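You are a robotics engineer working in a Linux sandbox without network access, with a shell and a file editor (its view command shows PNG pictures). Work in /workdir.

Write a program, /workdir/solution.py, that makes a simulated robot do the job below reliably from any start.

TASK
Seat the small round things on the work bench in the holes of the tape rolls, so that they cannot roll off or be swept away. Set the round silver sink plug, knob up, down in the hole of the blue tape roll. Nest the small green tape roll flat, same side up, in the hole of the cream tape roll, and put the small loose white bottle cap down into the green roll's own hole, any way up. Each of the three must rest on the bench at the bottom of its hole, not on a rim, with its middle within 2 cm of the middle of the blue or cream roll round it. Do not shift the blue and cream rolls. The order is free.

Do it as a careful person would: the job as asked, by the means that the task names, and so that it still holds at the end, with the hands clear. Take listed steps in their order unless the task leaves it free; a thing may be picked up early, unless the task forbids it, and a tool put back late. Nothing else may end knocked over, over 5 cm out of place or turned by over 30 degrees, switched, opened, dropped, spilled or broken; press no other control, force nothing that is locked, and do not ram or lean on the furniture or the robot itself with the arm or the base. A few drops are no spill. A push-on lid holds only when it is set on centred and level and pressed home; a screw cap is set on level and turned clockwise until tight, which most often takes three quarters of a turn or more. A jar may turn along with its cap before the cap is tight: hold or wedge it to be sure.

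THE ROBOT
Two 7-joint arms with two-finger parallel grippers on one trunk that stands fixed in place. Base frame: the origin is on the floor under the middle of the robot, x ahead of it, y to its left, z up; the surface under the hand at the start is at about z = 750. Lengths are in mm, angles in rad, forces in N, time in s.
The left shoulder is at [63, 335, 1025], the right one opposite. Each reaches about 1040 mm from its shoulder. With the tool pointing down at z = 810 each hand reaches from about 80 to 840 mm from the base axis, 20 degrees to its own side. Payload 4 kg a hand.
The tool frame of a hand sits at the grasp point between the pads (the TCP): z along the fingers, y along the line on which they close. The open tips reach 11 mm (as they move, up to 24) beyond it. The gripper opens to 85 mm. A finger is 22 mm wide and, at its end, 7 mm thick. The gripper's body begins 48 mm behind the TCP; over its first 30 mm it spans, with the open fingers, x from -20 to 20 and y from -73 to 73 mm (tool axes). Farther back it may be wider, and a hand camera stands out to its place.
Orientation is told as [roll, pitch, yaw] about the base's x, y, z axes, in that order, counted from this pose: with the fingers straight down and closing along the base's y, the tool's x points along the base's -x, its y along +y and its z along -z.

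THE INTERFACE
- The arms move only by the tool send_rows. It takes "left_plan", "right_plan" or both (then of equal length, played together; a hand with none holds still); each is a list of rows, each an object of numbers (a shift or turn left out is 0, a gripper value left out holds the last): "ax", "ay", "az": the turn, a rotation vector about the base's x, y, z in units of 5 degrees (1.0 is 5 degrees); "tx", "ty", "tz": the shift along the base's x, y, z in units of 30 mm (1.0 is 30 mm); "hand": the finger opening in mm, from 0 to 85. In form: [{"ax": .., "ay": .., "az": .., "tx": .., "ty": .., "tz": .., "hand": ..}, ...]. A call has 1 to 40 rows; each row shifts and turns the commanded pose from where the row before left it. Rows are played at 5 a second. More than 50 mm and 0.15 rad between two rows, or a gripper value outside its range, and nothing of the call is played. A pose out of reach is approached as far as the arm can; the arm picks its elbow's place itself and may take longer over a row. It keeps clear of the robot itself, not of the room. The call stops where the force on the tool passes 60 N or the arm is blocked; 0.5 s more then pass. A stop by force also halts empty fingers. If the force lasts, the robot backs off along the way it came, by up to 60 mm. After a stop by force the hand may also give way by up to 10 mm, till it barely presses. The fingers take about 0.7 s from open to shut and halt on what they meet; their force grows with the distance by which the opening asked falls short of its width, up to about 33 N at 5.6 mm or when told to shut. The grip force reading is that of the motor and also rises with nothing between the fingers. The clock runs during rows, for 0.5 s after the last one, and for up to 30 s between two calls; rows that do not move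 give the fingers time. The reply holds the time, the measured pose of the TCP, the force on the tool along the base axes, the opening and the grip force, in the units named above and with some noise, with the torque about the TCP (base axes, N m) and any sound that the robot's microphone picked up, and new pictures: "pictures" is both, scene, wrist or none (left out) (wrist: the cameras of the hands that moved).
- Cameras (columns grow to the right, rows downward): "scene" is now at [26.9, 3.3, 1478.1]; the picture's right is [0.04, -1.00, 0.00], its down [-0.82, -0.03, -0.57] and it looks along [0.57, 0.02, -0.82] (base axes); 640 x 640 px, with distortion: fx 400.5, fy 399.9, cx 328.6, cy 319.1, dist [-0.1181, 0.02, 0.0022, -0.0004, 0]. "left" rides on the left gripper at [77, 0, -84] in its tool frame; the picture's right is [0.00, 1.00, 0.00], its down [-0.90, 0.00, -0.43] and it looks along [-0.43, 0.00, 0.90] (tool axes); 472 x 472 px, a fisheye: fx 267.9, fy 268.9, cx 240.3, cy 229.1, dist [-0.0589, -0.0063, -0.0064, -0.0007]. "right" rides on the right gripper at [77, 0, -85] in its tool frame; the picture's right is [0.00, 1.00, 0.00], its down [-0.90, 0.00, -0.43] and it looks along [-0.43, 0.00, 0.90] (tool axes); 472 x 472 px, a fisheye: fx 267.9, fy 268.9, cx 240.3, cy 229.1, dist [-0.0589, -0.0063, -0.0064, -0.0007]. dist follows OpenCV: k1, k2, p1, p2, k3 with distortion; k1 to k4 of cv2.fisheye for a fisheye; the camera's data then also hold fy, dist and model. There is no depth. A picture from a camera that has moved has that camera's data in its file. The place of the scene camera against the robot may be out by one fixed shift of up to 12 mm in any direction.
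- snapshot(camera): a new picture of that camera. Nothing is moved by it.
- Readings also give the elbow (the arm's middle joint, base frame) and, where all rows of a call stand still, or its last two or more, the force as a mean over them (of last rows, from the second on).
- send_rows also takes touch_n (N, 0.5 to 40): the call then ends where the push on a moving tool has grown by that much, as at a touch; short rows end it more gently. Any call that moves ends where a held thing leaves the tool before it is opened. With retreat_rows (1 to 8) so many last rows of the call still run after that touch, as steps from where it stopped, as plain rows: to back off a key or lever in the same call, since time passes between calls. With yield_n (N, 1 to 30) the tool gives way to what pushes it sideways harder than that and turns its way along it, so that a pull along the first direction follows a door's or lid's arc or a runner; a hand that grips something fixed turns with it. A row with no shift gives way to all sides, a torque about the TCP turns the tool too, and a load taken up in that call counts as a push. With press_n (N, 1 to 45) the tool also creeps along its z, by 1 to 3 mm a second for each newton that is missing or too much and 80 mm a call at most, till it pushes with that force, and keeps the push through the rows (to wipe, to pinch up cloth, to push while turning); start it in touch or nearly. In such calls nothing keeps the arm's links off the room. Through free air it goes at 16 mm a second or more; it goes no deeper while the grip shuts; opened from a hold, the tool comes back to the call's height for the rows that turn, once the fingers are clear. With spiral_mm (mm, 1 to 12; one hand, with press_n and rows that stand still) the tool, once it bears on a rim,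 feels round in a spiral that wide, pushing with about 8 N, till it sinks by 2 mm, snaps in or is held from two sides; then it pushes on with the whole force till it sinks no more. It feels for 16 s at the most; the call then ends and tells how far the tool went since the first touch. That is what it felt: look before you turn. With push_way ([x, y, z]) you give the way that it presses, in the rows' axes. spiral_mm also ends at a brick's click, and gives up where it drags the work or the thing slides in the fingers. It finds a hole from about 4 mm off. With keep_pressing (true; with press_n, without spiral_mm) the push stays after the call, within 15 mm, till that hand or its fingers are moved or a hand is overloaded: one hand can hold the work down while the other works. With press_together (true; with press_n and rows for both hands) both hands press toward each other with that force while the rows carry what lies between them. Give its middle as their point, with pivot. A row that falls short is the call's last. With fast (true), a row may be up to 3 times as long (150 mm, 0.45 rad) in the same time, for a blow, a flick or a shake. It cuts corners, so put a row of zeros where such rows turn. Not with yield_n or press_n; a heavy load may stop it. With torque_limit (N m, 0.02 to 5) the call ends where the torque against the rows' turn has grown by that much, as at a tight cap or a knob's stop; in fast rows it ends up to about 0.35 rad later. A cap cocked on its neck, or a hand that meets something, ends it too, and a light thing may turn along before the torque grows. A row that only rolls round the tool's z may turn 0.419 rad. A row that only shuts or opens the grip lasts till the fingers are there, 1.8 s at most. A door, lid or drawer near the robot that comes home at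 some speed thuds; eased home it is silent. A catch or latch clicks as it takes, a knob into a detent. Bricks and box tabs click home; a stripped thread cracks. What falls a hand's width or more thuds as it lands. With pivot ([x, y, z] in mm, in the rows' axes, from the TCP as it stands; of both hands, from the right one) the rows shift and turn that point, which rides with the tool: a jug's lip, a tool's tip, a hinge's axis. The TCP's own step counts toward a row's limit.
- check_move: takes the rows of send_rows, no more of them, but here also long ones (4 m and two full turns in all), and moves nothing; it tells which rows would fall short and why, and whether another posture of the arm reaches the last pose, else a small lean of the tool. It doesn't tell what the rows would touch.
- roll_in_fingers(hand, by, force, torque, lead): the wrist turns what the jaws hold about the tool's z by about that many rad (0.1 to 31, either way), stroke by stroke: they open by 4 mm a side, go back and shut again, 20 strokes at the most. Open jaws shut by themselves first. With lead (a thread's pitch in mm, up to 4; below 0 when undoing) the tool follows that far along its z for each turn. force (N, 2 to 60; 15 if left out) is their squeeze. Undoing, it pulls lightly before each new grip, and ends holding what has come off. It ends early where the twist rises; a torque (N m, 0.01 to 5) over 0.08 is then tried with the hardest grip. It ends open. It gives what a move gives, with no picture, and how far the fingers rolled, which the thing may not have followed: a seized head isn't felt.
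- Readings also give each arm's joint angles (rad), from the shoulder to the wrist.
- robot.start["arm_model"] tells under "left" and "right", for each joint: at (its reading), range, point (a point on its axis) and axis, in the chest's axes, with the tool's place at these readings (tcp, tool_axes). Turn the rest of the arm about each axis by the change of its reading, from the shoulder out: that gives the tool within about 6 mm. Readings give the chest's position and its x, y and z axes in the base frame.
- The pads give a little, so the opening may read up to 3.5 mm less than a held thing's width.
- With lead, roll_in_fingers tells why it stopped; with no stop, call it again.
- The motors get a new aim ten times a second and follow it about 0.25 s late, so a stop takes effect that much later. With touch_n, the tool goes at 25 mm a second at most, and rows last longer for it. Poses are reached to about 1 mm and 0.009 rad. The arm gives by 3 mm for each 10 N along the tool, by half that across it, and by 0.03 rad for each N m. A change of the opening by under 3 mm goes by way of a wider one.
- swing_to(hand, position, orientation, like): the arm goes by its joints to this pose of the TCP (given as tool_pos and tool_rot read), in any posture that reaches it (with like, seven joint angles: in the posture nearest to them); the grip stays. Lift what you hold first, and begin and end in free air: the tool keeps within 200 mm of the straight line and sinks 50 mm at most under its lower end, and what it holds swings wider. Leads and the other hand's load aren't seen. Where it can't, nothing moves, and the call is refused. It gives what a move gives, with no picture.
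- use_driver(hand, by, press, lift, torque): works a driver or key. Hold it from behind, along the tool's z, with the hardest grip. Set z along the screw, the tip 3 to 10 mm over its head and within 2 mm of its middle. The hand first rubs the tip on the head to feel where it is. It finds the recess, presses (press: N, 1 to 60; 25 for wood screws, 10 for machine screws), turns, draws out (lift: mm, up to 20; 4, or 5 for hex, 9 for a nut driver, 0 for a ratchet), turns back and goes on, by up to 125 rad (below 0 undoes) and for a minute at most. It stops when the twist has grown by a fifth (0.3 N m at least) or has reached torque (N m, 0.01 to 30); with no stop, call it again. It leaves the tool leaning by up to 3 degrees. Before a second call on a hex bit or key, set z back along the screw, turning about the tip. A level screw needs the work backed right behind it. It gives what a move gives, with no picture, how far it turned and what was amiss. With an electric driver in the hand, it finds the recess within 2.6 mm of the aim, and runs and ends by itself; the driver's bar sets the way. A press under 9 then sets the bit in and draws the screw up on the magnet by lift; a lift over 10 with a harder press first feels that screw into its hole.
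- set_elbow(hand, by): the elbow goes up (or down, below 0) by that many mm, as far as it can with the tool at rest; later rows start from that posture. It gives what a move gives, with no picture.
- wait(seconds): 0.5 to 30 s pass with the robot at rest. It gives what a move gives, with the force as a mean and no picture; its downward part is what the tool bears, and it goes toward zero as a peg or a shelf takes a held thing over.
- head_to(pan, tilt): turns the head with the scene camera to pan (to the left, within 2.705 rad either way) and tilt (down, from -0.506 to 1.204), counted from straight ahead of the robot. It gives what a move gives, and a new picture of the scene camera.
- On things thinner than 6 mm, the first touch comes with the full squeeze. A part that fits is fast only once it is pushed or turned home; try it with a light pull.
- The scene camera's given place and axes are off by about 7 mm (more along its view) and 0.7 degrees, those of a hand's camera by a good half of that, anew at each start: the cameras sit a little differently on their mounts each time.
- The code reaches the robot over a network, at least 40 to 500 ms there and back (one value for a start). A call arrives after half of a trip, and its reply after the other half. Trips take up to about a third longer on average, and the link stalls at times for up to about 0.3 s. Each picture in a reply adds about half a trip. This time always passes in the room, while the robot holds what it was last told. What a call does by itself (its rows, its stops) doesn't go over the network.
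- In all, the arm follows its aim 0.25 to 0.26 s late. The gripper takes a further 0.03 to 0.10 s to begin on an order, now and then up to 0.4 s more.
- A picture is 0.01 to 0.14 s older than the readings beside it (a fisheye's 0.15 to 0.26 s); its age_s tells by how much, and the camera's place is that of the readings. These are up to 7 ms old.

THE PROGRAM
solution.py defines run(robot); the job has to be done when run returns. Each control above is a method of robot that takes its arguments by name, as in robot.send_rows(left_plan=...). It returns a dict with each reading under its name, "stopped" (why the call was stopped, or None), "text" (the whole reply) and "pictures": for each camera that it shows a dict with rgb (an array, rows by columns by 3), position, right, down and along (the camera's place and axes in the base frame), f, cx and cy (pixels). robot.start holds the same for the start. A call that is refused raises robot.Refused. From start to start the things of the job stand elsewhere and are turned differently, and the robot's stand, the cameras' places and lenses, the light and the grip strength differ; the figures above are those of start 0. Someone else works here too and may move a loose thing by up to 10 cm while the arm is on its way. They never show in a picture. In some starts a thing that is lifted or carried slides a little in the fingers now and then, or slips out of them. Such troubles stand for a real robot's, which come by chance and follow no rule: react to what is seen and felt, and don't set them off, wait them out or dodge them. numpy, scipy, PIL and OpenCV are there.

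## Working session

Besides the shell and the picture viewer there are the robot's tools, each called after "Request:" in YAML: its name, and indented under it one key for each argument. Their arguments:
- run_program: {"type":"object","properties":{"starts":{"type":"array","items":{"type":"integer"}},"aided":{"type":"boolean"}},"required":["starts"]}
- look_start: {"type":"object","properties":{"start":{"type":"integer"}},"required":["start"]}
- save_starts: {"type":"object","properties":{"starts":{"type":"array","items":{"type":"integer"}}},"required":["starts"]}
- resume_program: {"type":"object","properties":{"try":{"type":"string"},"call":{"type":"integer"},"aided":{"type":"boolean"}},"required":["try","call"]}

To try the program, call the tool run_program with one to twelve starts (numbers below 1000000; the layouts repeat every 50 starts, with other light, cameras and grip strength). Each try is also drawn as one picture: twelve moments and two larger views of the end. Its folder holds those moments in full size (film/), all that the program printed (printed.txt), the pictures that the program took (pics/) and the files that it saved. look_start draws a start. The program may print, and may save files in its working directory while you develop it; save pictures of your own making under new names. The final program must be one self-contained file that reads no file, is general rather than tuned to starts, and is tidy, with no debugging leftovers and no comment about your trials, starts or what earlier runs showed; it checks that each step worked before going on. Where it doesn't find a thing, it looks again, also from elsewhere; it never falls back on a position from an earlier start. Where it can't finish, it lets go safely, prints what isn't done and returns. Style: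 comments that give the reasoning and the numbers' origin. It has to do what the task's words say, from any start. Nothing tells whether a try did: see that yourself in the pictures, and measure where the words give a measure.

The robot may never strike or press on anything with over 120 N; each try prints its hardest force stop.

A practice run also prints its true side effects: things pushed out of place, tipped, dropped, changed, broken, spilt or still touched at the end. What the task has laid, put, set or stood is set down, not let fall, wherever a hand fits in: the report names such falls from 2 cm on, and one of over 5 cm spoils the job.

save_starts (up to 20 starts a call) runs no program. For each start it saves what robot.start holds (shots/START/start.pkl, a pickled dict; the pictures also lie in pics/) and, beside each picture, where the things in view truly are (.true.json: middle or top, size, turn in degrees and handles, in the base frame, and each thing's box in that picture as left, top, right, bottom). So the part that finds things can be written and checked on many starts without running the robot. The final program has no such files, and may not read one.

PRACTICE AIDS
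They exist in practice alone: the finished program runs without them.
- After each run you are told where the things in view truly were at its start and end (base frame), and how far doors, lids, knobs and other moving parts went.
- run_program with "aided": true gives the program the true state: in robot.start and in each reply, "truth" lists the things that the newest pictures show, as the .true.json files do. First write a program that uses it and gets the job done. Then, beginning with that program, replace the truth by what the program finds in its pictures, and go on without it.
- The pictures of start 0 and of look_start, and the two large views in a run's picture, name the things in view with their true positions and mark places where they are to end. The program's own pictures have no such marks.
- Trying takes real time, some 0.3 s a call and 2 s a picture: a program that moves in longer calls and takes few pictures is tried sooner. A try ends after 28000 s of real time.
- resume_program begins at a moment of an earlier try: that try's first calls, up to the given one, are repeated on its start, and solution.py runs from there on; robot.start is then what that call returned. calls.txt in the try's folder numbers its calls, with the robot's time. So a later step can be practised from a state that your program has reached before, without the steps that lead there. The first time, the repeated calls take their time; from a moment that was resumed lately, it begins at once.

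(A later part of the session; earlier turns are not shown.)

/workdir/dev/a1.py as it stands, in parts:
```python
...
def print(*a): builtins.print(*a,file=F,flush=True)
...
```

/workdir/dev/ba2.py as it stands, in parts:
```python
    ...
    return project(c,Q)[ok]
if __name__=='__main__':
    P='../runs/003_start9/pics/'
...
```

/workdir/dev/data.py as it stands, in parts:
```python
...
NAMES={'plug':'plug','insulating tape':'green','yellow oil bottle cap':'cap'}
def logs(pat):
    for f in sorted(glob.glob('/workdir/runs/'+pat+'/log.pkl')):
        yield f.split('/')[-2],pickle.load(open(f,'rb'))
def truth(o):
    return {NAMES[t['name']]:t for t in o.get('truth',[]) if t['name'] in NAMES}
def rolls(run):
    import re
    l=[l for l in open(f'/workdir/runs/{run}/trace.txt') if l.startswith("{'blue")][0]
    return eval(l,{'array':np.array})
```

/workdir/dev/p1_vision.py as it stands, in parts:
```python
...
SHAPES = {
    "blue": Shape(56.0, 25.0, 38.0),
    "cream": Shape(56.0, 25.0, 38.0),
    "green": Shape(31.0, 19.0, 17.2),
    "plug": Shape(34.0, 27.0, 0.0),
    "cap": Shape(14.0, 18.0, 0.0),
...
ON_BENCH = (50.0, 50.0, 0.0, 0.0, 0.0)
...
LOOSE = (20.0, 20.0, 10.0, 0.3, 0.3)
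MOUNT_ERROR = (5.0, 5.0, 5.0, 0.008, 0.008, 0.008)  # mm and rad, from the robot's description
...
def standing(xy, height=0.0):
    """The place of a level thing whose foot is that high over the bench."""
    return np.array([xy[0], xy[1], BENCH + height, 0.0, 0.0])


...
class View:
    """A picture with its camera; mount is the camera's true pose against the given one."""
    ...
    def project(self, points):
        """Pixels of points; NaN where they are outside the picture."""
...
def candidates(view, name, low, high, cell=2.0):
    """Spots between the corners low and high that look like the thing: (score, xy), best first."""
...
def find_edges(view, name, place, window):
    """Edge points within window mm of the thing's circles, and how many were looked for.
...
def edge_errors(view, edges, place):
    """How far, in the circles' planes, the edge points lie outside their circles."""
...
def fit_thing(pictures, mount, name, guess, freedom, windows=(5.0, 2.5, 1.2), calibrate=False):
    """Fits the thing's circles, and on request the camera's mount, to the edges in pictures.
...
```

```bash
cd /workdir; cat dev/a1.py; cat dev/data.py; cat dev/cam.py; cat dev/tile.py
```

```text
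import numpy as np, cv2, pickle, json
def project(c,P):
    P=np.asarray(P,float); d=P-np.asarray(c['position'])
    x=d@np.asarray(c['right']); y=d@np.asarray(c['down']); z=d@np.asarray(c['along'])
    k=c['dist']
    if c['model']=='fisheye':
        r=np.hypot(x,y)+1e-9; t=np.arctan2(r,z); t2=t*t
        s=t*(1+t2*(k[0]+t2*(k[1]+t2*(k[2]+t2*k[3]))))/r
        u,v=x*s,y*s
    else:
        x=x/z;y=y/z;r2=x*x+y*y; g=1+r2*(k[0]+r2*(k[1]+r2*k[4]))
        u=x*g+2*k[2]*x*y+k[3]*(r2+2*x*x); v=y*g+k[2]*(r2+2*y*y)+2*k[3]*x*y
    return np.stack([c['f']*u+c['cx'],c['fy']*v+c['cy']],-1)
def rect(c,xy,z,half,res):
    a=np.arange(-half,half+res/2,res)
    X,Y=np.meshgrid(xy[0]-a,xy[1]-a,indexing='ij')
    uv=project(c,np.stack([X,Y,np.full_like(X,z)],-1)).astype(np.float32)
    return cv2.remap(c['rgb'],uv[...,0],uv[...,1],cv2.INTER_CUBIC)
def load(f):
    c=json.load(open(f+'.json')); c['rgb']=cv2.imread(f+'.png')[...,::-1].copy(); return c
import numpy as np, pickle
from collections import namedtuple
from scipy.spatial.transform import Rotation
BENCH=750.
SHOULDER={'left':np.array([63.,335,1025]),'right':np.array([63.,-335,1025])}
PARK={'left':(175.,750.,1080.),'right':(450.,-520.,1080.)}
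DOWN=np.diag([-1.,1,-1]); WRIST=309.5
Pose=namedtuple('Pose','p heading tilt')
def unit(a): return np.array([np.cos(a),np.sin(a)])
def azimuth(hand,xy):
    d=np.asarray(xy)[:2]-SHOULDER[hand][:2]; return np.arctan2(d[1],d[0])
def axes(heading,tilt): return Rotation.from_euler('zyz',[np.pi,-tilt,heading]).as_matrix()@DOWN
def stretch(hand,pose): return np.linalg.norm(pose.p-WRIST*axes(pose.heading,pose.tilt)[:,2]-SHOULDER[hand])
def ext(w): return np.sqrt(57.15**2-(w/2-5.9)**2)-32.85
def tips_at(xy,h,heading,tilt,w):
    s,c=np.sin(tilt),np.cos(tilt)
    back=ext(w)*s-11*c+11*np.tan(np.pi/4-tilt)
    return Pose(np.append(np.asarray(xy)[:2]-back*unit(heading),BENCH+h+ext(w)*c+11*s),heading,tilt)
def shifted(pose,ahead=0,up=0): return pose._replace(p=pose.p+np.append(ahead*unit(pose.heading),up))
def least_tilt(hand,xy,heading=None):
    if heading is None: heading=azimuth(hand,xy)
    for d in range(0,76):
        t=np.radians(d); lim=np.interp(d,[0,45,65],[715,718,730])
        if max(stretch(hand,tips_at(xy,h,heading,t,30)) for h in (5,50))<=lim: return t
    return np.inf
class Arm:
    def __init__(s,robot,hand):
        s.robot=robot; s.hand=hand; s.read(robot.start); s.sync()
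        ax=robot.start['arm_model'][hand]['axis'][6][2]
        want=s.aim.heading-s.q[6]*ax; az=azimuth(hand,s.aim.p)
        s.aim=s.aim._replace(heading=s.aim.heading-2*np.pi*np.round((want-az)/(2*np.pi)))
    def read(s,o):
        h=s.hand; s.o=o; s.p=np.array(o[h+'_tool_pos']); s.R=Rotation.from_euler('xyz',o[h+'_tool_rot']).as_matrix()@DOWN
        s.w=o[h+'_gripper_width']; s.gf=o[h+'_grip_force']; s.q=o[h+'_joint angles']
    def sync(s):
        y=s.R[:,1]; heading=np.arctan2(y[0],-y[1]); z=s.R[:,2]
        if hasattr(s,'aim'): heading+=2*np.pi*np.round((s.aim.heading-heading)/2/np.pi)
        s.aim=Pose(s.p.copy(),heading,np.arctan2(z[:2]@unit(heading),-z[2]))
    def move(s,*poses,step=45,opening=None,settle=0,tag='',**kw):
        rows=[]; a=s.aim
        for b in poses:
            n=int(np.ceil(max(1e-6,np.linalg.norm(b.p-a.p)/step,np.hypot(b.heading-a.heading,b.tilt-a.tilt)/.13)))
            Ra=axes(a.heading,a.tilt)
            for k in range(1,n+1):
                Rb=axes(a.heading+(b.heading-a.heading)*k/n,a.tilt+(b.tilt-a.tilt)*k/n)
                v=np.r_[Rotation.from_matrix(Rb@Ra.T).as_rotvec()/np.radians(5),(b.p-a.p)/n/30]; Ra=Rb
                rows.append(dict(zip(('ax','ay','az','tx','ty','tz'),map(float,v))))
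            a=b
        rows+=[{'tx':0.} for _ in range(settle)]
        if opening is not None: rows[0]['hand']=float(opening)
        while rows:
            o=s.robot.send_rows(**{s.hand+'_plan':rows[:40]},**kw); rows=rows[40:]
            if o['stopped']: break
        s.read(o); s.aim=a
        e=s.p-a.p; er=Rotation.from_matrix(s.R@axes(a.heading,a.tilt).T).magnitude()
        snd=[l for l in o['text'].split('\n') if 'sound' in l or 'heard' in l]
        print(f"{o['clock']:6.1f} {s.hand[0]} {tag:9s}",np.round(a.p),int(np.degrees(a.heading)),int(np.degrees(a.tilt)),'err',np.round(e,1),round(er,3),'w',s.w,s.gf,'q',np.round(s.q,1),'el',int(o[s.hand+'_elbow'][2]),(o['stopped'] or '')[:90],snd or '')
        if o['stopped'] or np.linalg.norm(e)>5: s.sync()
        if o.get('pictures'): LOG.append((tag,s.hand,{k:v for k,v in o.items() if k!='pictures'},o['pictures'])); note(o)
        return o['stopped']
    def grip(s,w,**kw):
        o=s.robot.send_rows(**{s.hand+'_plan':[{'hand':float(w)}]},**kw); s.read(o)
        print(f"{o['clock']:6.1f} {s.hand[0]} grip",w,s.w,s.gf,o[s.hand+'_force'],o['stopped'] or '')
        if o.get('pictures'): LOG.append(('grip',s.hand,{k:v for k,v in o.items() if k!='pictures'},o['pictures'])); note(o)
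    def swing(s,to,**kw):
        c=SHOULDER[s.hand][:2]; a=s.aim
        r=[np.linalg.norm(x.p[:2]-c) for x in (a,to)]; az=[azimuth(s.hand,x.p) for x in (a,to)]
        ps=[]
        for f in (.25,.5,.75):
            mix=lambda u,v:u+(v-u)*f
            z=mix(a.p[2],to.p[2])+abs(a.p[2]-to.p[2])*f*(1-f)
            ps.append(Pose(np.append(c+mix(*r)*unit(mix(*az)),z),mix(a.heading,to.heading),mix(a.tilt,to.tilt)))
        return s.move(*ps,to,**kw)
    def park(s):
        p=np.array(PARK[s.hand])
        if np.linalg.norm(s.p-p)>20: s.swing(Pose(p,azimuth(s.hand,p),0.),opening=85,tag='park')
import builtins; F=open('trace.txt','w')
def print(*a): builtins.print(*a,file=F,flush=True)
LOG=[]; T={}; TT={}
NAMES={'plug':'plug','insulating tape':'green','yellow oil bottle cap':'cap'}
def note(o):
    for t in o.get('truth',[]):
        n=NAMES.get(t['name'])
        if 'masking' in t['name'] and 'blue' in T: n=min(('blue','cream'),key=lambda k:np.linalg.norm(T[k]-t['centre'][:2]))
        if n:
            k=(tuple(t['centre']),t['tilt'])
            if n in TT and TT[n]!=k: print('        truth',n,k)
            TT[n]=k; T[n]=np.array(t['centre'][:2])
def run(robot):
    arms={h:Arm(robot,h) for h in SHOULDER}
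    for a in arms.values(): a.park()
    o=robot.head_to(pan=robot.start['head pan, tilt'][0]*.5+.1,tilt=.9); LOG.append(('scene',None,{k:v for k,v in o.items() if k!='pictures'},o['pictures']))
    print([t['name'] for t in o['truth']])
    c=o['pictures']['scene']; m=list({tuple(t['centre']):t for t in robot.start['truth'] if t['name']=='masking tape'}.values())
    def red(t):
        a=np.linspace(0,6.28,30); P=np.array(t['centre'])+np.c_[47*np.cos(a),47*np.sin(a),12+0*a]; uv=project(c,P).astype(int)
        return c['rgb'][uv[:,1],uv[:,0],0].mean()
    m.sort(key=red)
    T['blue'],T['cream']=[np.array(t['centre'][:2]) for t in m]; note(robot.start); note(o); print(T)
    def use(h):
        for k,a in arms.items():
            if k!=h: a.park()
        return arms.get(h)
    def look(a,n,tilt=None):
        xy=T[n]; t=least_tilt(a.hand,xy) if tilt is None else tilt
        a.swing(shifted(tips_at(xy,60,azimuth(a.hand,xy),t,85),-50),opening=85,settle=3,pictures='wrist',tag='look '+n)
    def carry(a,n,dest,tilt,mode,seat):
        w,opn,low={'plug':(21,45,12),'cap':(28,55,9.5),'green':(62,85,3),'inside':(0,0,5)}[mode]
        look(a,n,tilt); xy=T[n]; tilt=max(tilt,least_tilt(a.hand,xy)) if mode!='inside' else tilt
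        g=tips_at(xy,low,azimuth(a.hand,xy),tilt,w)
        a.move(shifted(g,0,32),opening=opn,settle=2,tag='above',pictures='wrist')
        if np.linalg.norm(T[n]-xy)>3: return False
        a.move(g,step=5,touch_n=4,tag='down')
        a.grip(17 if mode=='inside' else 0,pictures='wrist')
        if a.move(shifted(g,0,35),step=10,settle=2,pictures='wrist',tag='lift'): return False
        d=T[dest] if isinstance(dest,str) else dest
        e=tips_at(d,low,azimuth(a.hand,d),tilt,w)
        if a.move(shifted(e,0,35),step=25,settle=2,pictures='wrist',tag='carry'):
            a.move(a.aim,settle=5,pictures='wrist',tag='lost'); a.grip(opn); a.move(shifted(a.aim,0,30),pictures='wrist'); return False
        if isinstance(dest,str) and np.linalg.norm(T[dest]-d)>3:
            e=tips_at(T[dest],low,azimuth(a.hand,d),tilt,w); a.move(shifted(e,0,35),step=25,settle=2,pictures='wrist',tag='carry')
        a.move(shifted(e,0,-4),step=4,touch_n=3,tag='set',pictures='wrist')
        a.grip(0 if mode=='inside' else w+10)
        a.move(shifted(a.aim,0,35),step=15,tag='up',pictures='wrist')
        return True
    def staging(h1,h2):
        best=None; pts=np.array(list(T.values()))
        from scipy.spatial import Delaunay
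        D=Delaunay(pts)
        for x in range(400,800,10):
            for y in range(-300,800,10):
                p=np.array([x,y.__float__()])
                if D.find_simplex(p)<0: continue
                d1,d2=[np.linalg.norm(p-SHOULDER[h][:2]) for h in (h1,h2)]
                c=min(np.linalg.norm(p-T[k])-{'blue':56,'cream':56,'cap':14}.get(k,34) for k in T)
                sc=min(c,80)-max(0,d2-720)*.5-max(0,580-d1)
                if best is None or sc>best[0]: best=(sc,p)
        print('stage',best); return best[1]
    for n,dest,lim in (('plug','blue',45),('green','cream',10),('cap','green',22)):
        for attempt in range(5):
            if np.linalg.norm(T[n]-T[dest])<9 and attempt: break
            tl={h:(least_tilt(h,T[n]),least_tilt(h,T[dest])) for h in arms}
            h=min(arms,key=lambda h:max(tl[h])); t=max(tl[h]); print(n,{k:np.round(np.degrees(v)) for k,v in tl.items()})
            if t<=np.radians(lim) or attempt>=2:
                carry(use(h),n,dest,t,'inside' if n=='green' and t<.25 else n,True); look(arms[h],dest)
            else:
                h1=min(arms,key=lambda h:tl[h][0]); h2=min(arms,key=lambda h:(tl[h][1],h!=h1)); p=staging(h1,h2)
                carry(use(h1),n,p,max(tl[h1][0],least_tilt(h1,p)),n,False)
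    use(None); note(robot.snapshot(camera='scene'))
    pickle.dump(LOG,open('log.pkl','wb'))
import pickle,glob,numpy as np
NAMES={'plug':'plug','insulating tape':'green','yellow oil bottle cap':'cap'}
def logs(pat):
    for f in sorted(glob.glob('/workdir/runs/'+pat+'/log.pkl')):
        yield f.split('/')[-2],pickle.load(open(f,'rb'))
def truth(o):
    return {NAMES[t['name']]:t for t in o.get('truth',[]) if t['name'] in NAMES}
def rolls(run):
    import re
    l=[l for l in open(f'/workdir/runs/{run}/trace.txt') if l.startswith("{'blue")][0]
    return eval(l,{'array':np.array})
import numpy as np, cv2, pickle, json
def project(c,P):
    P=np.asarray(P,float); d=P-np.asarray(c['position'])
    x=d@np.asarray(c['right']); y=d@np.asarray(c['down']); z=d@np.asarray(c['along'])
    k=c['dist']
    if c['model']=='fisheye':
        r=np.hypot(x,y)+1e-9; t=np.arctan2(r,z); t2=t*t
        s=t*(1+t2*(k[0]+t2*(k[1]+t2*(k[2]+t2*k[3]))))/r
        u,v=x*s,y*s
    else:
        x=x/z;y=y/z;r2=x*x+y*y; g=1+r2*(k[0]+r2*(k[1]+r2*k[4]))
        u=x*g+2*k[2]*x*y+k[3]*(r2+2*x*x); v=y*g+k[2]*(r2+2*y*y)+2*k[3]*x*y
    return np.stack([c['f']*u+c['cx'],c['fy']*v+c['cy']],-1)
def rect(c,xy,z,half,res):
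    a=np.arange(-half,half+res/2,res)
    X,Y=np.meshgrid(xy[0]-a,xy[1]-a,indexing='ij')
    uv=project(c,np.stack([X,Y,np.full_like(X,z)],-1)).astype(np.float32)
    return cv2.remap(c['rgb'],uv[...,0],uv[...,1],cv2.INTER_CUBIC)
def load(f):
    c=json.load(open(f+'.json')); c['rgb']=cv2.imread(f+'.png')[...,::-1].copy(); return c
import sys,cv2,numpy as np,os
out=sys.argv[1]; cols=int(sys.argv[2]); sz=int(sys.argv[3]); fs=sys.argv[4:]
ims=[]
for f in fs:
    im=cv2.imread(f); im=cv2.resize(im,(sz,sz),interpolation=cv2.INTER_AREA if sz<im.shape[0] else cv2.INTER_CUBIC)
    cv2.putText(im,os.path.basename(f)[:-4],(3,14),0,.5,(0,255,255),1); ims.append(im)
while len(ims)%cols: ims.append(np.zeros_like(ims[0]))
cv2.imwrite(out,np.vstack([np.hstack(ims[i:i+cols]) for i in range(0,len(ims),cols)]))
```

View /workdir/start0/pics/000_scene.png

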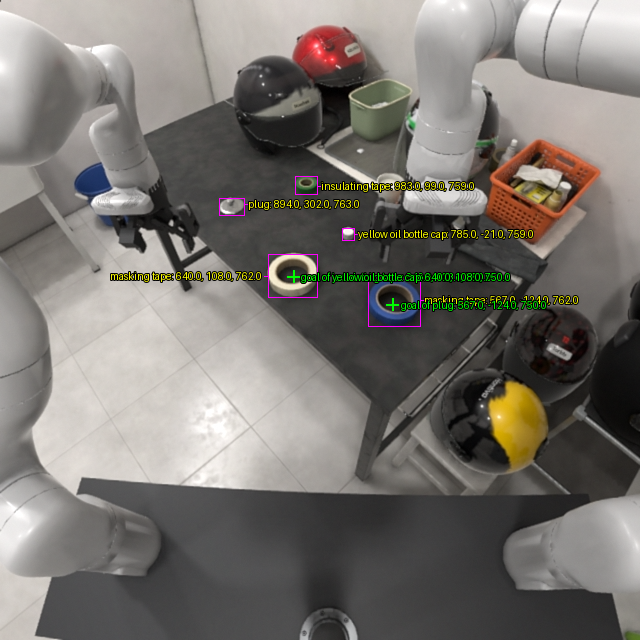

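```bash
cd /workdir; ls runs/006_start1 runs/006_start1/pics | head -80; cat runs/006_start1/trace.txt | cut -c1-200; python3 -c "
import sys; sys.path.insert(0,'dev')
from data import *
for r,L in logs('006_start1'):
    for e in L: print(e[0],e[1],list(e[3].keys()),[(t['name'],t['centre'],t['tilt']) for t in e[2].get('truth',[]) if t['name'] in NAMES or 'mask' in t['name']])
    print(L[1][2]['text'])
    print({k:v for k,v in list(L[1][3].values())[0].items() if k!='rgb'})
"
```

```text
runs/006_start1:
calls.txt
film
film.png
log.pkl
pics
printed.txt
solution.py
trace.txt

runs/006_start1/pics:
000_left.json
000_left.png
000_right.json
000_right.png
000_scene.json
000_scene.png
005_scene.json
005_scene.png
006_left.json
006_left.png
008_left.json
008_left.png
010_left.json
010_left.png
012_left.json
012_left.png
013_left.json
013_left.png
015_left.json
015_left.png
017_left.json
017_left.png
019_left.json
019_left.png
020_left.json
020_left.png
022_left.json
022_left.png
024_left.json
024_left.png
026_left.json
026_left.png
027_left.json
027_left.png
029_left.json
029_left.png
031_left.json
031_left.png
033_left.json
033_left.png
034_left.json
034_left.png
035_left.json
035_left.png
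038_left.json
038_left.png
039_left.json
039_left.png
041_left.json
041_left.png
042_left.json
042_left.png
045_left.json
045_left.png
046_left.json
046_left.png
049_scene.json
049_scene.png
   7.9 l park      [ 175.  750. 1080.] 74 0 err [0.8 0.5 1. ] 0.007 w 85.2 0.1 q [-1.2  0.3  0.2  1.4 -0.1  1.5  0. ] el 1428  
  14.2 r park      [ 450. -520. 1080.] -25 0 err [ 0.7 -1.7 -0.2] 0.004 w 85.1 0.0 q [-0.4  0.3  0.1  1.4 -0.   1.5  0. ] el 1423  
['plug', 'work bench', 'insulating tape', 'yellow oil bottle cap', 'matt black helmet', 'white glaze bottle cap', 'yellow glue pack', 'yellow oil bottle', 'grey buffing cloth', 'matt black helmet viso
{'blue': array([431., -67.]), 'cream': array([575., -29.]), 'plug': array([824., 317.]), 'green': array([747., 118.]), 'cap': array([750.,  14.])}
plug {'left': array([10.,  0.]), 'right': array([61.,  0.])}
  21.2 l look plug [775. 318. 823.] -1 10 err [-1.2 -0.7  3.6] 0.004 w 85.2 0.0 q [-0.   1.1 -0.2  0.9  0.2  1.1 -0.1] el 1235  
  22.9 l above     [823. 317. 820.] -1 10 err [-0.8 -0.6  1.3] 0.005 w 45.1 0.2 q [-0.   1.2 -0.1  0.5  0.2  1.3 -0. ] el 1163  
  25.3 l down      [823. 317. 788.] -1 10 err [0.1 1.3 1. ] 0.006 w 45.1 0.1 q [-0.   1.3 -0.1  0.5  0.2  1.2 -0. ] el 1153  
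  26.7 l grip 0 20.6 24.5 [-0.1, 0.0, 1.9] 
        truth plug ((824.0, 318.0, 764.0), 0)
  28.8 l lift      [823. 317. 823.] -1 10 err [-0.2  1.1  0.7] 0.005 w 20.6 24.0 q [-0.   1.2 -0.1  0.5  0.1  1.3 -0. ] el 1164  
        truth plug ((824.0, 318.0, 798.0), 0)
  34.5 l carry     [430. -66. 823.] -47 10 err [0.2 1.7 1.1] 0.002 w 20.6 23.5 q [ 0.6  0.7 -0.3  1.7  0.3  0.6 -0.3] el 1345  
        truth plug ((431.0, -65.0, 799.0), 0)
  37.5 l set       [430. -66. 784.] -47 10 err [1.  1.  4.8] 0.002 w 20.6 23.6 q [ 0.6  0.8 -0.3  1.7  0.3  0.6 -0.3] el 1328 stopped in row 10 (left hand): the force on the tool changed by as much as
        truth plug ((432.0, -66.0, 763.0), 0)
  38.8 l grip 31 31.8 0.0 [-0.1, -0.4, -0.9] 
  40.2 l up        [431. -65. 824.] -47 9 err [-0.7  1.   0.3] 0.003 w 31.2 0.1 q [ 0.6  0.7 -0.3  1.7  0.3  0.6 -0.3] el 1349  
  42.4 l look blue [397. -30. 821.] -47 0 err [0.1 0.6 1.2] 0.004 w 85.1 0.0 q [ 0.6  0.7 -0.3  1.6  0.3  0.8 -0.2] el 1342  
green {'left': array([2., 0.]), 'right': array([21.,  0.])}
  45.7 l look green [700. 133. 821.] -17 2 err [-0.1  0.8 -0.8] 0.005 w 85.1 0.0 q [ 0.2  1.1 -0.2  0.9  0.2  1.2 -0.1] el 1234  
  47.4 l above     [747. 118. 811.] -17 2 err [-0.4  0.5 -0.6] 0.006 w 0.0 19.1 q [ 0.3  1.2 -0.2  0.5  0.2  1.4 -0. ] el 1163  
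  49.7 l down      [747. 118. 779.] -17 2 err [-0.4  0.7 -0.3] 0.006 w 0.0 18.8 q [ 0.3  1.3 -0.2  0.5  0.2  1.3 -0. ] el 1153  
  51.0 l grip 17 18.0 0.0 [0.2, 0.7, 1.5] 
  53.1 l lift      [747. 118. 814.] -17 2 err [0.2 0.9 0.1] 0.006 w 18.0 0.1 q [ 0.3  1.2 -0.2  0.5  0.2  1.4 -0. ] el 1163  
        truth green ((748.0, 118.0, 794.0), 0)
  56.4 l carry     [575. -29. 814.] -35 2 err [0.4 0.9 0.3] 0.003 w 18.0 0.0 q [ 0.5  1.  -0.2  1.1  0.2  1.1 -0.1] el 1266  
        truth green ((576.0, -29.0, 794.0), 0)
  59.3 l set       [575. -29. 775.] -35 2 err [0.5 0.8 4.8] 0.002 w 18.0 0.0 q [ 0.5  1.  -0.2  1.1  0.2  1.  -0.1] el 1252 stopped in row 10 (left hand): the force on the tool changed by as much as w
        truth green ((576.0, -29.0, 759.0), 0)
  60.8 l grip 0 0.0 19.3 [0.9, -0.7, 0.5] 
  62.2 l up        [575. -28. 815.] -35 2 err [-0.7 -0.3  1.1] 0.001 w 0.0 19.7 q [ 0.5  1.  -0.2  1.1  0.2  1.1 -0.1] el 1270  
  64.5 l look cream [534.  -0. 821.] -35 0 err [-0.1  1.   1.1] 0.003 w 85.0 0.1 q [ 0.5  0.9 -0.2  1.3  0.2  1.  -0.1] el 1301  
cap {'left': array([10.,  0.]), 'right': array([12.,  0.])}
  66.9 l look cap  [706.  35. 823.] -25 10 err [ 2.1 -1.2  0.7] 0.006 w 85.0 0.0 q [ 0.4  1.1 -0.2  0.9  0.2  1.1 -0.1] el 1231  
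  68.7 l above     [749.  14. 817.] -25 10 err [ 2.5 -0.2 -0.9] 0.006 w 55.4 0.0 q [ 0.4  1.2 -0.2  0.5  0.2  1.3 -0. ] el 1162  
  71.0 l down      [749.  14. 785.] -25 10 err [ 0.7 -0.   1.1] 0.006 w 55.4 0.1 q [ 0.4  1.3 -0.2  0.5  0.2  1.2 -0. ] el 1159  
  72.4 l grip 0 27.7 23.9 [0.0, 0.4, 0.7] 
        truth cap ((750.0, 15.0, 759.0), 0)
  74.5 l lift      [749.  14. 820.] -25 10 err [ 0.3 -0.3  1.3] 0.006 w 27.7 23.9 q [ 0.4  1.2 -0.2  0.5  0.2  1.3 -0. ] el 1168  
        truth cap ((750.0, 14.0, 795.0), 0)
  77.4 l carry     [575. -28. 820.] -35 10 err [ 0.4 -1.   1.4] 0.005 w 27.7 24.1 q [ 0.5  0.9 -0.2  1.3  0.2  0.8 -0.2] el 1298  
        truth cap ((576.0, -29.0, 795.0), 0)
  80.0 l set       [575. -28. 781.] -35 10 err [ 0.1 -0.2 13.4] 0.006 w 27.7 23.6 q [ 0.5  0.9 -0.2  1.3  0.3  0.8 -0.2] el 1287 stopped in row 8 (left hand): the force on the tool changed by as much 
        truth cap ((575.0, -29.0, 768.0), 0)
  81.2 l grip 38 38.1 0.1 [0.3, -0.9, -0.6] 
  82.6 l up        [575. -29. 829.] -35 9 err [ 0.3 -0.7  0.2] 0.003 w 38.1 0.1 q [ 0.5  0.9 -0.2  1.3  0.2  0.8 -0.2] el 1300  
        truth cap ((575.0, -30.0, 759.0), 0)
  84.8 l look green [535.  -0. 821.] -35 0 err [ 0.1 -0.7  2.2] 0.006 w 85.3 0.0 q [ 0.5  0.9 -0.2  1.3  0.2  1.  -0.1] el 1299  
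  91.3 l park      [ 175.  750. 1080.] 74 0 err [ 2.8  0.2 -0.7] 0.004 w 85.3 0.0 q [-1.   0.3  0.4  1.4 -0.1  1.5  0.1] el 1425  
scene None ['scene'] [('plug', [824.0, 317.0, 763.0], 0), ('insulating tape', [747.0, 118.0, 759.0], 0), ('yellow oil bottle cap', [750.0, 14.0, 759.0], 0)]
look plug left ['left'] [('plug', [824.0, 317.0, 763.0], 0), ('insulating tape', [747.0, 118.0, 759.0], 0), ('yellow oil bottle cap', [750.0, 14.0, 759.0], 0), ('masking tape', [575.0, -29.0, 762.0], 0)]
above left ['left'] [('plug', [824.0, 317.0, 763.0], 0), ('insulating tape', [747.0, 118.0, 759.0], 0), ('yellow oil bottle cap', [750.0, 14.0, 759.0], 0), ('masking tape', [575.0, -29.0, 762.0], 0)]
grip left ['left'] [('plug', [824.0, 318.0, 764.0], 0), ('insulating tape', [747.0, 118.0, 759.0], 0), ('yellow oil bottle cap', [750.0, 14.0, 759.0], 0), ('masking tape', [575.0, -29.0, 762.0], 0)]
lift left ['left'] [('plug', [824.0, 318.0, 798.0], 0), ('insulating tape', [747.0, 118.0, 759.0], 0), ('yellow oil bottle cap', [750.0, 14.0, 759.0], 0), ('masking tape', [575.0, -29.0, 762.0], 0)]
carry left ['left'] [('plug', [431.0, -65.0, 799.0], 0), ('insulating tape', [747.0, 118.0, 759.0], 0), ('yellow oil bottle cap', [750.0, 14.0, 759.0], 0), ('masking tape', [431.0, -67.0, 762.0], 0), ('masking tape', [575.0, -29.0, 762.0], 0)]
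set left ['left'] [('plug', [432.0, -66.0, 763.0], 0), ('insulating tape', [747.0, 118.0, 759.0], 0), ('yellow oil bottle cap', [750.0, 14.0, 759.0], 0), ('masking tape', [431.0, -67.0, 762.0], 0), ('masking tape', [575.0, -29.0, 762.0], 0)]
up left ['left'] [('plug', [432.0, -66.0, 763.0], 0), ('insulating tape', [747.0, 118.0, 759.0], 0), ('yellow oil bottle cap', [750.0, 14.0, 759.0], 0), ('masking tape', [431.0, -67.0, 762.0], 0), ('masking tape', [575.0, -29.0, 762.0], 0)]
look blue left ['left'] [('plug', [432.0, -66.0, 763.0], 0), ('insulating tape', [747.0, 118.0, 759.0], 0), ('yellow oil bottle cap', [750.0, 14.0, 759.0], 0), ('masking tape', [431.0, -67.0, 762.0], 0), ('masking tape', [575.0, -29.0, 762.0], 0)]
look green left ['left'] [('plug', [432.0, -66.0, 763.0], 0), ('insulating tape', [747.0, 118.0, 759.0], 0), ('yellow oil bottle cap', [750.0, 14.0, 759.0], 0), ('masking tape', [575.0, -29.0, 762.0], 0), ('masking tape', [431.0, -67.0, 762.0], 0)]
above left ['left'] [('plug', [432.0, -66.0, 763.0], 0), ('insulating tape', [747.0, 118.0, 759.0], 0), ('yellow oil bottle cap', [750.0, 14.0, 759.0], 0), ('masking tape', [575.0, -29.0, 762.0], 0), ('masking tape', [431.0, -67.0, 762.0], 0)]
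grip left ['left'] [('plug', [432.0, -66.0, 763.0], 0), ('insulating tape', [747.0, 118.0, 759.0], 0), ('yellow oil bottle cap', [750.0, 14.0, 759.0], 0), ('masking tape', [575.0, -29.0, 762.0], 0), ('masking tape', [431.0, -67.0, 762.0], 0)]
lift left ['left'] [('plug', [432.0, -66.0, 763.0], 0), ('insulating tape', [748.0, 118.0, 794.0], 0), ('yellow oil bottle cap', [750.0, 14.0, 759.0], 0), ('masking tape', [575.0, -29.0, 762.0], 0), ('masking tape', [431.0, -67.0, 762.0], 0)]
carry left ['left'] [('plug', [432.0, -66.0, 763.0], 0), ('insulating tape', [576.0, -29.0, 794.0], 0), ('yellow oil bottle cap', [750.0, 14.0, 759.0], 0), ('masking tape', [575.0, -29.0, 762.0], 0), ('masking tape', [431.0, -67.0, 762.0], 0)]
set left ['left'] [('plug', [432.0, -66.0, 763.0], 0), ('insulating tape', [576.0, -29.0, 759.0], 0), ('yellow oil bottle cap', [750.0, 14.0, 759.0], 0), ('masking tape', [575.0, -29.0, 762.0], 0), ('masking tape', [431.0, -67.0, 762.0], 0)]
up left ['left'] [('plug', [432.0, -66.0, 763.0], 0), ('insulating tape', [576.0, -29.0, 759.0], 0), ('yellow oil bottle cap', [750.0, 14.0, 759.0], 0), ('masking tape', [575.0, -29.0, 762.0], 0), ('masking tape', [431.0, -67.0, 762.0], 0)]
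look cream left ['left'] [('plug', [432.0, -66.0, 763.0], 0), ('insulating tape', [576.0, -29.0, 759.0], 0), ('yellow oil bottle cap', [750.0, 14.0, 759.0], 0), ('masking tape', [575.0, -29.0, 762.0], 0), ('masking tape', [431.0, -67.0, 762.0], 0)]
look cap left ['left'] [('plug', [432.0, -66.0, 763.0], 0), ('insulating tape', [576.0, -29.0, 759.0], 0), ('yellow oil bottle cap', [750.0, 14.0, 759.0], 0), ('masking tape', [575.0, -29.0, 762.0], 0), ('masking tape', [431.0, -67.0, 762.0], 0)]
above left ['left'] [('plug', [432.0, -66.0, 763.0], 0), ('insulating tape', [576.0, -29.0, 759.0], 0), ('yellow oil bottle cap', [750.0, 14.0, 759.0], 0), ('masking tape', [575.0, -29.0, 762.0], 0), ('masking tape', [431.0, -67.0, 762.0], 0)]
grip left ['left'] [('plug', [432.0, -66.0, 763.0], 0), ('insulating tape', [576.0, -29.0, 759.0], 0), ('yellow oil bottle cap', [750.0, 15.0, 759.0], 0), ('masking tape', [575.0, -29.0, 762.0], 0), ('masking tape', [431.0, -67.0, 762.0], 0)]
lift left ['left'] [('plug', [432.0, -66.0, 763.0], 0), ('insulating tape', [576.0, -29.0, 759.0], 0), ('yellow oil bottle cap', [750.0, 14.0, 795.0], 0), ('masking tape', [575.0, -29.0, 762.0], 0), ('masking tape', [431.0, -67.0, 762.0], 0)]
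carry left ['left'] [('plug', [432.0, -66.0, 763.0], 0), ('insulating tape', [576.0, -29.0, 759.0], 0), ('yellow oil bottle cap', [576.0, -29.0, 795.0], 0), ('masking tape', [575.0, -29.0, 762.0], 0), ('masking tape', [431.0, -67.0, 762.0], 0)]
set left ['left'] [('plug', [432.0, -66.0, 763.0], 0), ('insulating tape', [576.0, -29.0, 759.0], 0), ('yellow oil bottle cap', [575.0, -29.0, 768.0], 0), ('masking tape', [575.0, -29.0, 762.0], 0), ('masking tape', [431.0, -67.0, 762.0], 0)]
up left ['left'] [('plug', [432.0, -66.0, 763.0], 0), ('insulating tape', [576.0, -29.0, 759.0], 0), ('yellow oil bottle cap', [575.0, -30.0, 759.0], 0), ('masking tape', [575.0, -29.0, 762.0], 0), ('masking tape', [431.0, -67.0, 762.0], 0)]
look green left ['left'] [('plug', [432.0, -66.0, 763.0], 0), ('insulating tape', [576.0, -29.0, 759.0], 0), ('yellow oil bottle cap', [575.0, -30.0, 759.0], 0), ('masking tape', [575.0, -29.0, 762.0], 0), ('masking tape', [431.0, -67.0, 762.0], 0)]
clock: 21.2
left_tool_pos: [774.0, 317.5, 826.4]
left_tool_rot: [-0.002, 0.176, 3.121]
left_force: [0.1, 0.6, -0.1]
left_mean force: [0.25, -0.7, -0.29]
left_ft_torque: [-0.02, -0.02, 0.02]
left_gripper_width: 85.2
left_grip_force: 0.0
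left_joint angles: [-0.04, 1.051, -0.157, 0.866, 0.161, 1.056, -0.072]
left_elbow: [422.6, 352.3, 1235.4]
right_tool_pos: [450.8, -522.0, 1079.7]
right_tool_rot: [0.0, -0.003, 2.697]
right_force: [0.2, -0.4, -0.4]
right_mean force: [-0.02, -0.19, -0.11]
right_ft_torque: [-0.04, 0.01, 0.02]
right_gripper_width: 85.1
right_grip_force: 0.1
right_joint angles: [-0.405, 0.298, 0.077, 1.393, -0.023, 1.454, 0.037]
right_elbow: [169.8, -385.0, 1423.3]
left joints allow a turn about the tool's z of: [3.491, -3.316]
chest position: [-0.1, 0.0, 1025.0]
chest axes: [[1.0, 0.0, 0.0], [0.0, 1.0, 0.0], [0.0, 0.0, 1.0]]
head pan, tilt: [0.272, 0.901]
{'position': array([834.5, 315.8, 923.8]), 'right': array([-0.0213, -0.9998, -0.0031]), 'down': array([-0.964 ,  0.0197,  0.2652]), 'along': array([-0.2651,  0.0087, -0.9641]), 'f': 267.9, 'cx': 240.3, 'cy': 229.1, 'fy': 268.9, 'dist': array([-0.0589, -0.0063, -0.0064, -0.0007]), 'model': 'fisheye', 'age_s': 0.175}
```

```bash
cd /workdir; cat > dev/t_fit.py <<'EOF'
import sys,time; sys.path.insert(0,'dev')
from data import *
from p1_vision import *
np.set_printoptions(precision=1,suppress=True,linewidth=200)
def true_mount(L,hand,R):
    # mount from the true places of the things standing on the bench
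    items=[]
    for tag,h,o,p in L:
        if h!=hand or not tag.startswith('look'): continue
        T=truth(o)
        for n in ('blue','cream'): items.append((p[h],n,standing(R[n])))
        if 'green' in T and T['green']['centre'][2]==759: items.append((p[h],'green',standing(T['green']['centre'])))
    items=[i for i in items if np.isfinite(View(i[0]).project(i[2][:3])).all() and np.linalg.norm(i[0]['position'][:2]-i[2][:2])<130]
    if not items: return None
    m=np.zeros(6)
    for w in (9,5,2.5,1.2):
        E=[find_edges(View(p,m),n,pl,w)[0] for p,n,pl in items]
        f=lambda m: np.concatenate([edge_errors(View(p,m),e,pl) for (p,n,pl),e in zip(items,E)]+[m/np.array(MOUNT_ERROR)])
        m=least_squares(f,m,loss='cauchy',f_scale=.25*w,x_scale=MOUNT_ERROR).x
    return m
if __name__=='__main__':
  for r,L in logs(sys.argv[1]):
    R=rolls(r); M={h:true_mount(L,h,R) for h in ('left','right')}
    print(r,{h:None if m is None else (m[:3],m[3:]*1000) for h,m in M.items()})
    cur=None
    for tag,h,o,p in L:
        if h is None or M[h] is None: continue
        T=truth(o); pic=p[h]; v=View(pic,M[h])
        if tag.startswith('look'): cur=tag[5:]
        if tag.startswith('look') or tag=='above':
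            if cur in T: xy=np.array(T[cur]['centre'][:2])
            elif cur in R: xy=R[cur]
            else: continue
            t0=time.time(); c=candidates(v,cur,xy-170,xy+170)
            if not c: print('  ',tag,cur,'NONE'); continue
            f=fit_thing([pic],M[h],cur,standing(c[0][1]),ON_BENCH)
            f2=fit_thing([pic],M[h],cur,f.place,LOOSE,(2.5,1.2))
            print('  ',tag,cur,'cand',np.round([x[0] for x in c[:2]],2).tolist(),c[0][1]-xy,'fit',f.place[:2]-xy,round(f.support,2),'loose',f2.place[:3]-[*xy,750],np.degrees(f2.place[3:]),round(f2.support,2),round(time.time()-t0,2))
        if tag in ('grip','lift','carry','set') and cur in T:
            c=np.array(T[cur]['centre']); c[2]-=SHAPES[cur].height/2
            f=fit_thing([pic],M[h],cur,np.r_[c+[1.5,-1.5,1],0,0],LOOSE,(4,2.5,1.2))
            print('  ',tag,cur,'held',f.place[:3]-c,np.degrees(f.place[3:]),T[cur]['tilt'],round(f.support,2))
EOF
python3 dev/t_fit.py '006_start[128]'
```

```text
006_start1 {'left': (array([-3.5,  1.7, -0.5]), array([   7.4,   81.3, -192.7])), 'right': None}
   look plug plug cand [0.8899999856948853, 0.4399999976158142] [ 0. -4.] fit [ 0.8 -2.6] 1.0 loose [ 0.8 -2.6 -0.7] [0.8 0.4] 1.0 0.07
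   above plug cand [0.8899999856948853, 0.5400000214576721] [  2. -12.] fit [  1.9 -11.7] 1.0 loose [  1.7 -11.8  -0.6] [-1.2 -0.3] 1.0 0.05
   grip plug held [ 1.8 -6.9 -0.2] [20.1 -0.5] 0 0.35
   lift plug held [ 0.1 -8.4 -6.2] [15.6  4. ] 0 0.38
   carry plug held [ 4.3 -0.3  3.5] [-7.   1.4] 0 0.21
   set plug held [-1.3 -1.4  2.2] [-2.1 -8. ] 0 0.31
   look blue blue cand [0.800000011920929, 0.07000000029802322] [2. 0.] fit [-0.1 -0.1] 1.0 loose [-0.1 -0.1  0. ] [ 0.4 -0.4] 1.0 0.09
   look green green cand [0.9200000166893005, 0.14000000059604645] [0. 0.] fit [0.3 0. ] 1.0 loose [ 0.4 -0.1  0.2] [-0.4 -0.4] 1.0 0.07
   above green cand [0.5600000023841858, 0.18000000715255737] [  0. -10.] fit [-1.8 -9.8] 0.73 loose [-1.4 -9.9  0.4] [-0.2 -0.6] 0.74 0.13
   grip green held [-9.5 -1.3 -8.4] [-6.2 13.1] 0 0.16
   lift green held [-8.9 -2.5 -7.9] [-9.9 12. ] 0 0.18
   carry green held [-7.   4.8 -6.8] [7.6 9.3] 0 0.2
   set green held [-5.4  3.7 -5.3] [6.3 4.3] 0 0.21
   look cream cream cand [0.7699999809265137, 0.1599999964237213] [0. 0.] fit [0.  0.1] 0.99 loose [ 0.   0.1 -0.1] [ 0.8 -0.2] 0.99 0.08
   look cap cap cand [0.9700000286102295, 0.4000000059604645] [-2. -2.] fit [-1.4 -2.2] 1.0 loose [-1.7 -3.3 -3.2] [-3.6 -0.2] 1.0 0.09
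   above cap cand [0.9599999785423279, 0.12999999523162842] [ -8. -10.] fit [ -5.1 -11.2] 0.65 loose [ -6.7 -11.3  -4.8] [-1.1 -0.2] 0.99 0.08
   grip cap held [17.8 -6.4 29.1] [  7.8 -23.9] 0 0.26
   lift cap held [ 3.   0.6 13. ] [16.2  1.9] 0 0.12
   carry cap held [ 0.8 -3.8  8.7] [3.7 5.8] 0 0.23
   set cap held [ 1.5 -6.7  9.2] [-7.8  5.6] 0 0.24
   look green green cand [0.11999999731779099, 0.10999999940395355] [  2. -48.] fit [ -0.1 -47.7] 0.08 loose [ -2.1 -47.6  -2.9] [1.3 4.3] 0.07 0.09
006_start2 {'left': (array([-0.1, -5. , -2.3]), array([-36.6,   2.3,  -0.6])), 'right': (array([0.7, 2.9, 4.5]), array([-6.8, -8.7,  7.5]))}
   look plug plug cand [0.9700000286102295, 0.4300000071525574] [-2.  0.] fit [-1.1  0.3] 1.0 loose [-1.1  0.3 -0. ] [0.3 2.8] 1.0 0.05
   above plug cand [0.6800000071525574, 0.4099999964237213] [2. 0.] fit [-0.4  0.6] 0.68 loose [-0.3  0.4  1.6] [ 2.5 13.1] 0.81 0.06
   grip plug held [ 0.5 -0.4  1.6] [-0.6  1.6] 0 0.76
   lift plug held [ 0.4 -0.3  1.4] [-1.   1.7] 0 0.76
   carry plug held [0.9 0.  2.5] [-2.8  0.3] 1 0.74
   set plug held [ 1.5 -1.4  1.9] [-15.8 -14.9] 0 0.58
   look blue blue cand [0.7900000214576721, 0.09000000357627869] [ 0. -2.] fit [0.3 0. ] 0.99 loose [ 0.1  0.2 -0.3] [1.3 1.6] 1.0 0.06
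   look green green cand [0.8999999761581421, 0.1599999964237213] [0. 0.] fit [ 0.1 -0.2] 1.0 loose [-0.2 -0.3 -0.3] [-0.5  1.1] 1.0 0.06
   above green cand [0.5899999737739563, 0.18000000715255737] [2. 0.] fit [0.8 0.3] 0.61 loose [0.1 0.4 1.1] [0.6 2.4] 0.71 0.06
   grip green held [0.8 0.4 0.2] [0.9 2.7] 0 0.58
   lift green held [0.  0.  1.1] [0.4 2.4] 0 0.54
   carry green held [ 4.1 -4.   7.1] [-2.  -1.5] 0 0.34
   set green held [ 0.5 -0.7  1.4] [1.9 1.5] 0 0.57
   look cream cream cand [0.5899999737739563, 0.14000000059604645] [0. 0.] fit [-0.3  0.3] 0.99 loose [-0.6  0.5 -0.5] [1.4 1.5] 1.0 0.07
   look cap cap cand [0.9599999785423279, 0.3400000035762787] [2. 0.] fit [ 0.8 -0.1] 0.99 loose [-0.1 -0.8 -3.2] [-2.5  3.3] 1.0 0.08
   above cap cand [0.8700000047683716, 0.3199999928474426] [ 0. -2.] fit [ 0.4 -0.6] 1.0 loose [-0.5 -0.8 -3.1] [0.4 0.7] 1.0 0.08
   grip cap held [-0.  -0.9 -3. ] [-0.8  0.2] 0 0.9
   lift cap held [ 0.6 -2.  -2.5] [-6.6 -1.3] 0 0.65
   carry cap held [-3.   2.5 12.4] [-2.  30.3] 0 0.76
   set cap held [-0.7 -0.8 -3.7] [-0.8  0.1] 0 0.85
   look green green cand [0.11999999731779099, 0.10999999940395355] [-106. -112.] fit [-104.1 -108.7] 0.14 loose [ -96.3 -101.8    7.8] [ 2.8 -0.3] 0.19 0.08
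006_start8 {'left': (array([-0.5,  0. , -4.4]), array([-5. ,  4.2, -0.5])), 'right': (array([0.1, 3.7, 8.1]), array([16.8, -0.5, -6.4]))}
   look plug plug cand [0.8799999952316284, 0.2800000011920929] [2. 0.] fit [0.7 0.1] 1.0 loose [ 0.7  0.1 -0.2] [ 0.4 -0.1] 1.0 0.05
   above plug cand [0.8700000047683716, 0.10999999940395355] [2. 0.] fit [0.6 0.1] 0.97 loose [ 0.6  0.1 -0.2] [ 0.1 -0.1] 0.97 0.05
   grip plug held [ 0.7  0.  -0.8] [ 0.3 -0. ] 0 0.76
   lift plug held [-0.2 -0.   0.7] [0.7 0.7] 0 0.78
   carry plug held [ 1.  -1.8 -2.3] [ 4.2 -8.7] 0 0.6
   look blue blue cand [0.949999988079071, 0.11999999731779099] [0. 0.] fit [-0.1 -0.1] 1.0 loose [-0.1 -0.  -0. ] [0.2 0.1] 1.0 0.06
   look plug plug cand [0.7599999904632568, 0.3199999928474426] [0. 0.] fit [-0.1 -0.2] 1.0 loose [-0.1 -0.2 -0.1] [ 0.3 -1.7] 1.0 0.05
   above plug cand [0.8600000143051147, 0.12999999523162842] [2. 0.] fit [ 0. -0.] 0.97 loose [ 0.1 -0.   0.1] [ 0.4 -0.3] 0.97 0.05
   grip plug held [0.7 0.3 0. ] [0.1 0.1] 0 0.81
   lift plug held [ 0.7 -0.6  0.2] [ 0.2 -0.3] 0 0.82
   look blue blue cand [0.949999988079071, 0.11999999731779099] [0. 0.] fit [-0.2  0.2] 0.99 loose [-0.2  0.3 -0.5] [ 0.1 -0.1] 1.0 0.07
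   look plug plug cand [0.7900000214576721, 0.3100000023841858] [0. 0.] fit [0.5 0.1] 1.0 loose [ 0.4  0.1 -0.4] [ 0.  -1.9] 1.0 0.05
   above plug cand [0.8600000143051147, 0.11999999731779099] [2. 0.] fit [ 1.  -0.3] 0.99 loose [ 0.8 -0.3 -0.4] [ 0.5 -0. ] 0.97 0.05
   grip plug held [ 0.7  0.1 -0.9] [0.4 0. ] 0 0.78
   lift plug held [ 0.1 -0.1 -0.1] [0.5 0.1] 0 0.78
   carry plug held [ 0.2 -1.3 -0.2] [ 0.4 -0.3] 5 0.71
   set plug held [ 4.8 -3.   4.1] [-11.5   0.5] 0 0.42
   look blue blue cand [0.949999988079071, 0.11999999731779099] [0. 0.] fit [-0.1 -0.1] 1.0 loose [-0.1 -0.1 -0.1] [ 0.2 -0. ] 1.0 0.07
   look green green cand [0.8999999761581421, 0.1599999964237213] [0. 0.] fit [ 0.4 -0.3] 1.0 loose [ 0.5 -0.3  0.1] [ 0.  -0.2] 1.0 0.06
   above green cand [0.6399999856948853, 0.18000000715255737] [2. 0.] fit [0.5 0. ] 0.79 loose [0.3 0.1 0.2] [0.1 0.6] 0.79 0.07
   grip green held [-0.3  0.6  0.7] [-0.   0.5] 0 0.57
   lift green held [-0.9  0.3  0.1] [0.1 0.2] 0 0.52
   carry green held [ 3.2 -3.3  6.8] [-0.7  9.2] 25 0.29
   carry green held [-2.3 -3.3  1.1] [-21.9  12.8] 25 0.76
   set green held [ 4.4 -4.4  8.7] [-1.3  7.2] 25 0.27
   look cream cream cand [0.30000001192092896, 0.09000000357627869] [ -78. -130.] fit [ -78.6 -131.7] 0.97 loose [ -78.6 -131.7    0.3] [0.2 0. ] 0.97 0.07
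   look green green cand [0.7099999785423279, 0.12999999523162842] [0. 2.] fit [1.2 3.4] 0.38 loose [-1.9 -3.4 12.7] [-21.1  12.6] 0.99 0.09
   above green cand [0.5099999904632568, 0.1599999964237213] [2. 0.] fit [0.1 0.3] 0.82 loose [-0.   0.5 -0.1] [0.4 0.2] 0.82 0.09
   look cream cream cand [0.36000001430511475, 0.10000000149011612] [ -78. -130.] fit [ -78.6 -131.7] 1.0 loose [ -78.6 -131.7    0.2] [ 0.3 -0.1] 1.0 0.07
   look green green cand [0.7699999809265137, 0.14000000059604645] [0. 0.] fit [-0.   0.2] 1.0 loose [0.2 0.1 0.1] [-0.3 -0.8] 1.0 0.06
   above green cand [0.5099999904632568, 0.18000000715255737] [2. 0.] fit [-0.1  0.5] 0.75 loose [-0.2  0.6 -0. ] [0.3 0.2] 0.75 0.06
   grip green held [-0.7  0.3  0. ] [0.3 0.8] 0 0.57
   lift green held [0.  0.3 0.6] [0.2 0.4] 0 0.8
   carry green held [0.2 1.2 0.6] [0.1 0.2] 0 1.0
   set green held [0.1 0.9 0.3] [0.1 0.3] 0 0.95
   look cream cream cand [0.3499999940395355, 0.10000000149011612] [ -78. -130.] fit [ -78.8 -132.1] 1.0 loose [ -78.7 -132.1    0.2] [ 0.3 -0.1] 1.0 0.07
   look green green cand [0.7699999809265137, 0.14000000059604645] [0. 0.] fit [0.2 0.3] 0.97 loose [0.5 0.1 0.1] [-0.6 -0.8] 0.97 0.07
   above green cand [0.5199999809265137, 0.18000000715255737] [2. 0.] fit [ 0.2 -0. ] 0.75 loose [0.1 0.1 0.1] [0.5 0.5] 0.77 0.06
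   grip green held [-0.1  0.5  0.2] [0.3 0.6] 0 0.57
   lift green held [-0.3  0.4  0.2] [0.  0.1] 0 0.83
   carry green held [-0.2  1.1  0.2] [0.1 0.1] 0 1.0
   set green held [ 0.2  0.7 -0. ] [-0.   0.2] 0 0.99
   look cream cream cand [0.36000001430511475, 0.10000000149011612] [ -78. -130.] fit [ -78.5 -131.8] 0.99 loose [ -78.5 -131.7    0.2] [ 0.2 -0. ] 1.0 0.07
   look green green cand [0.7699999809265137, 0.14000000059604645] [0. 0.] fit [-0.2  0. ] 1.0 loose [-0.1 -0.   0.3] [-0.2 -0.4] 1.0 0.09
   above green cand [0.5199999809265137, 0.18000000715255737] [2. 0.] fit [-0.4  0.5] 0.75 loose [-0.5  0.6  0.2] [0.5 0.6] 0.75 0.17
   grip green held [-0.6  0.8  0.3] [0.2 0.6] 0 0.55
   lift green held [-0.5 -0.1 -0. ] [0.1 0.5] 0 0.63
   carry green held [-0.4  0.8 -0.6] [0.3 0.2] 1 0.57
   carry green held [-0.7  0.4 -1.1] [0.3 0.2] 1 0.44
   set green held [-0.3  0.3 -0.6] [0.1 0.7] 0 0.6
   look cream cream cand [0.09000000357627869, 0.07000000029802322] [-80. -86.] fit [-78.7 -85.9] 0.06 loose [-78.8 -95.6   5.8] [-7.4  2.4] 0.06 0.34
   look cap cap cand [0.9599999785423279, 0.09000000357627869] [-2.  0.] fit [-0.2  0.4] 1.0 loose [ 0.4 -0.2 -0.5] [-2.  -2.2] 1.0 0.09
   above cap cand [0.9700000286102295, 0.10999999940395355] [-4.  2.] fit [-0.6  0.8] 0.86 loose [-1.7  1.2 -3.4] [0.2 0.2] 1.0 0.07
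   grip cap held [-1.5  0.8 -3.3] [0.1 0.1] 0 0.82
   lift cap held [-1.5  0.9 -3.7] [-0.3 -0.9] 0 0.79
   carry cap held [ -2.8  -6.1 -20.8] [-32.1   8.2] 180 0.46
   look green green cand [0.10999999940395355, 0.10999999940395355] [14. 46.] fit [12.4 46.4] 0.07 loose [10.3 47.5 -3.6] [-0.1  3.2] 0.07 0.09
   look cap cap cand [0.3400000035762787, 0.2199999988079071] [-128.  -12.] fit [-126.8   -8.6] 0.12 loose [-129.    -9.3   -3.4] [-2.8 -3. ] 0.15 0.11
   above cap cand [0.1899999976158142, 0.18000000715255737] [-124.  -30.] fit [-117.7  -30.6] 0.1 loose [-95.2 -25.9  15. ] [-0.3 -2.9] 0.17 0.09
   grip cap held [-3.  -1.4 -3. ] [0.3 0.4] 180 0.89
   lift cap held [-2.7 -1.1 -2.7] [-0.3  0.1] 180 0.85
   carry cap held [-2.7 -1.4 -3.1] [-0.1  0. ] 180 0.64
   set cap held [4.9 2.3 4.5] [ 0.5 -6. ] 180 0.67
   look green green cand [0.11999999731779099, 0.09000000357627869] [ 4. 48.] fit [ 4.6 47.6] 0.06 loose [ 5.3 46.3  1.9] [-2.9 -0.1] 0.08 0.08
```

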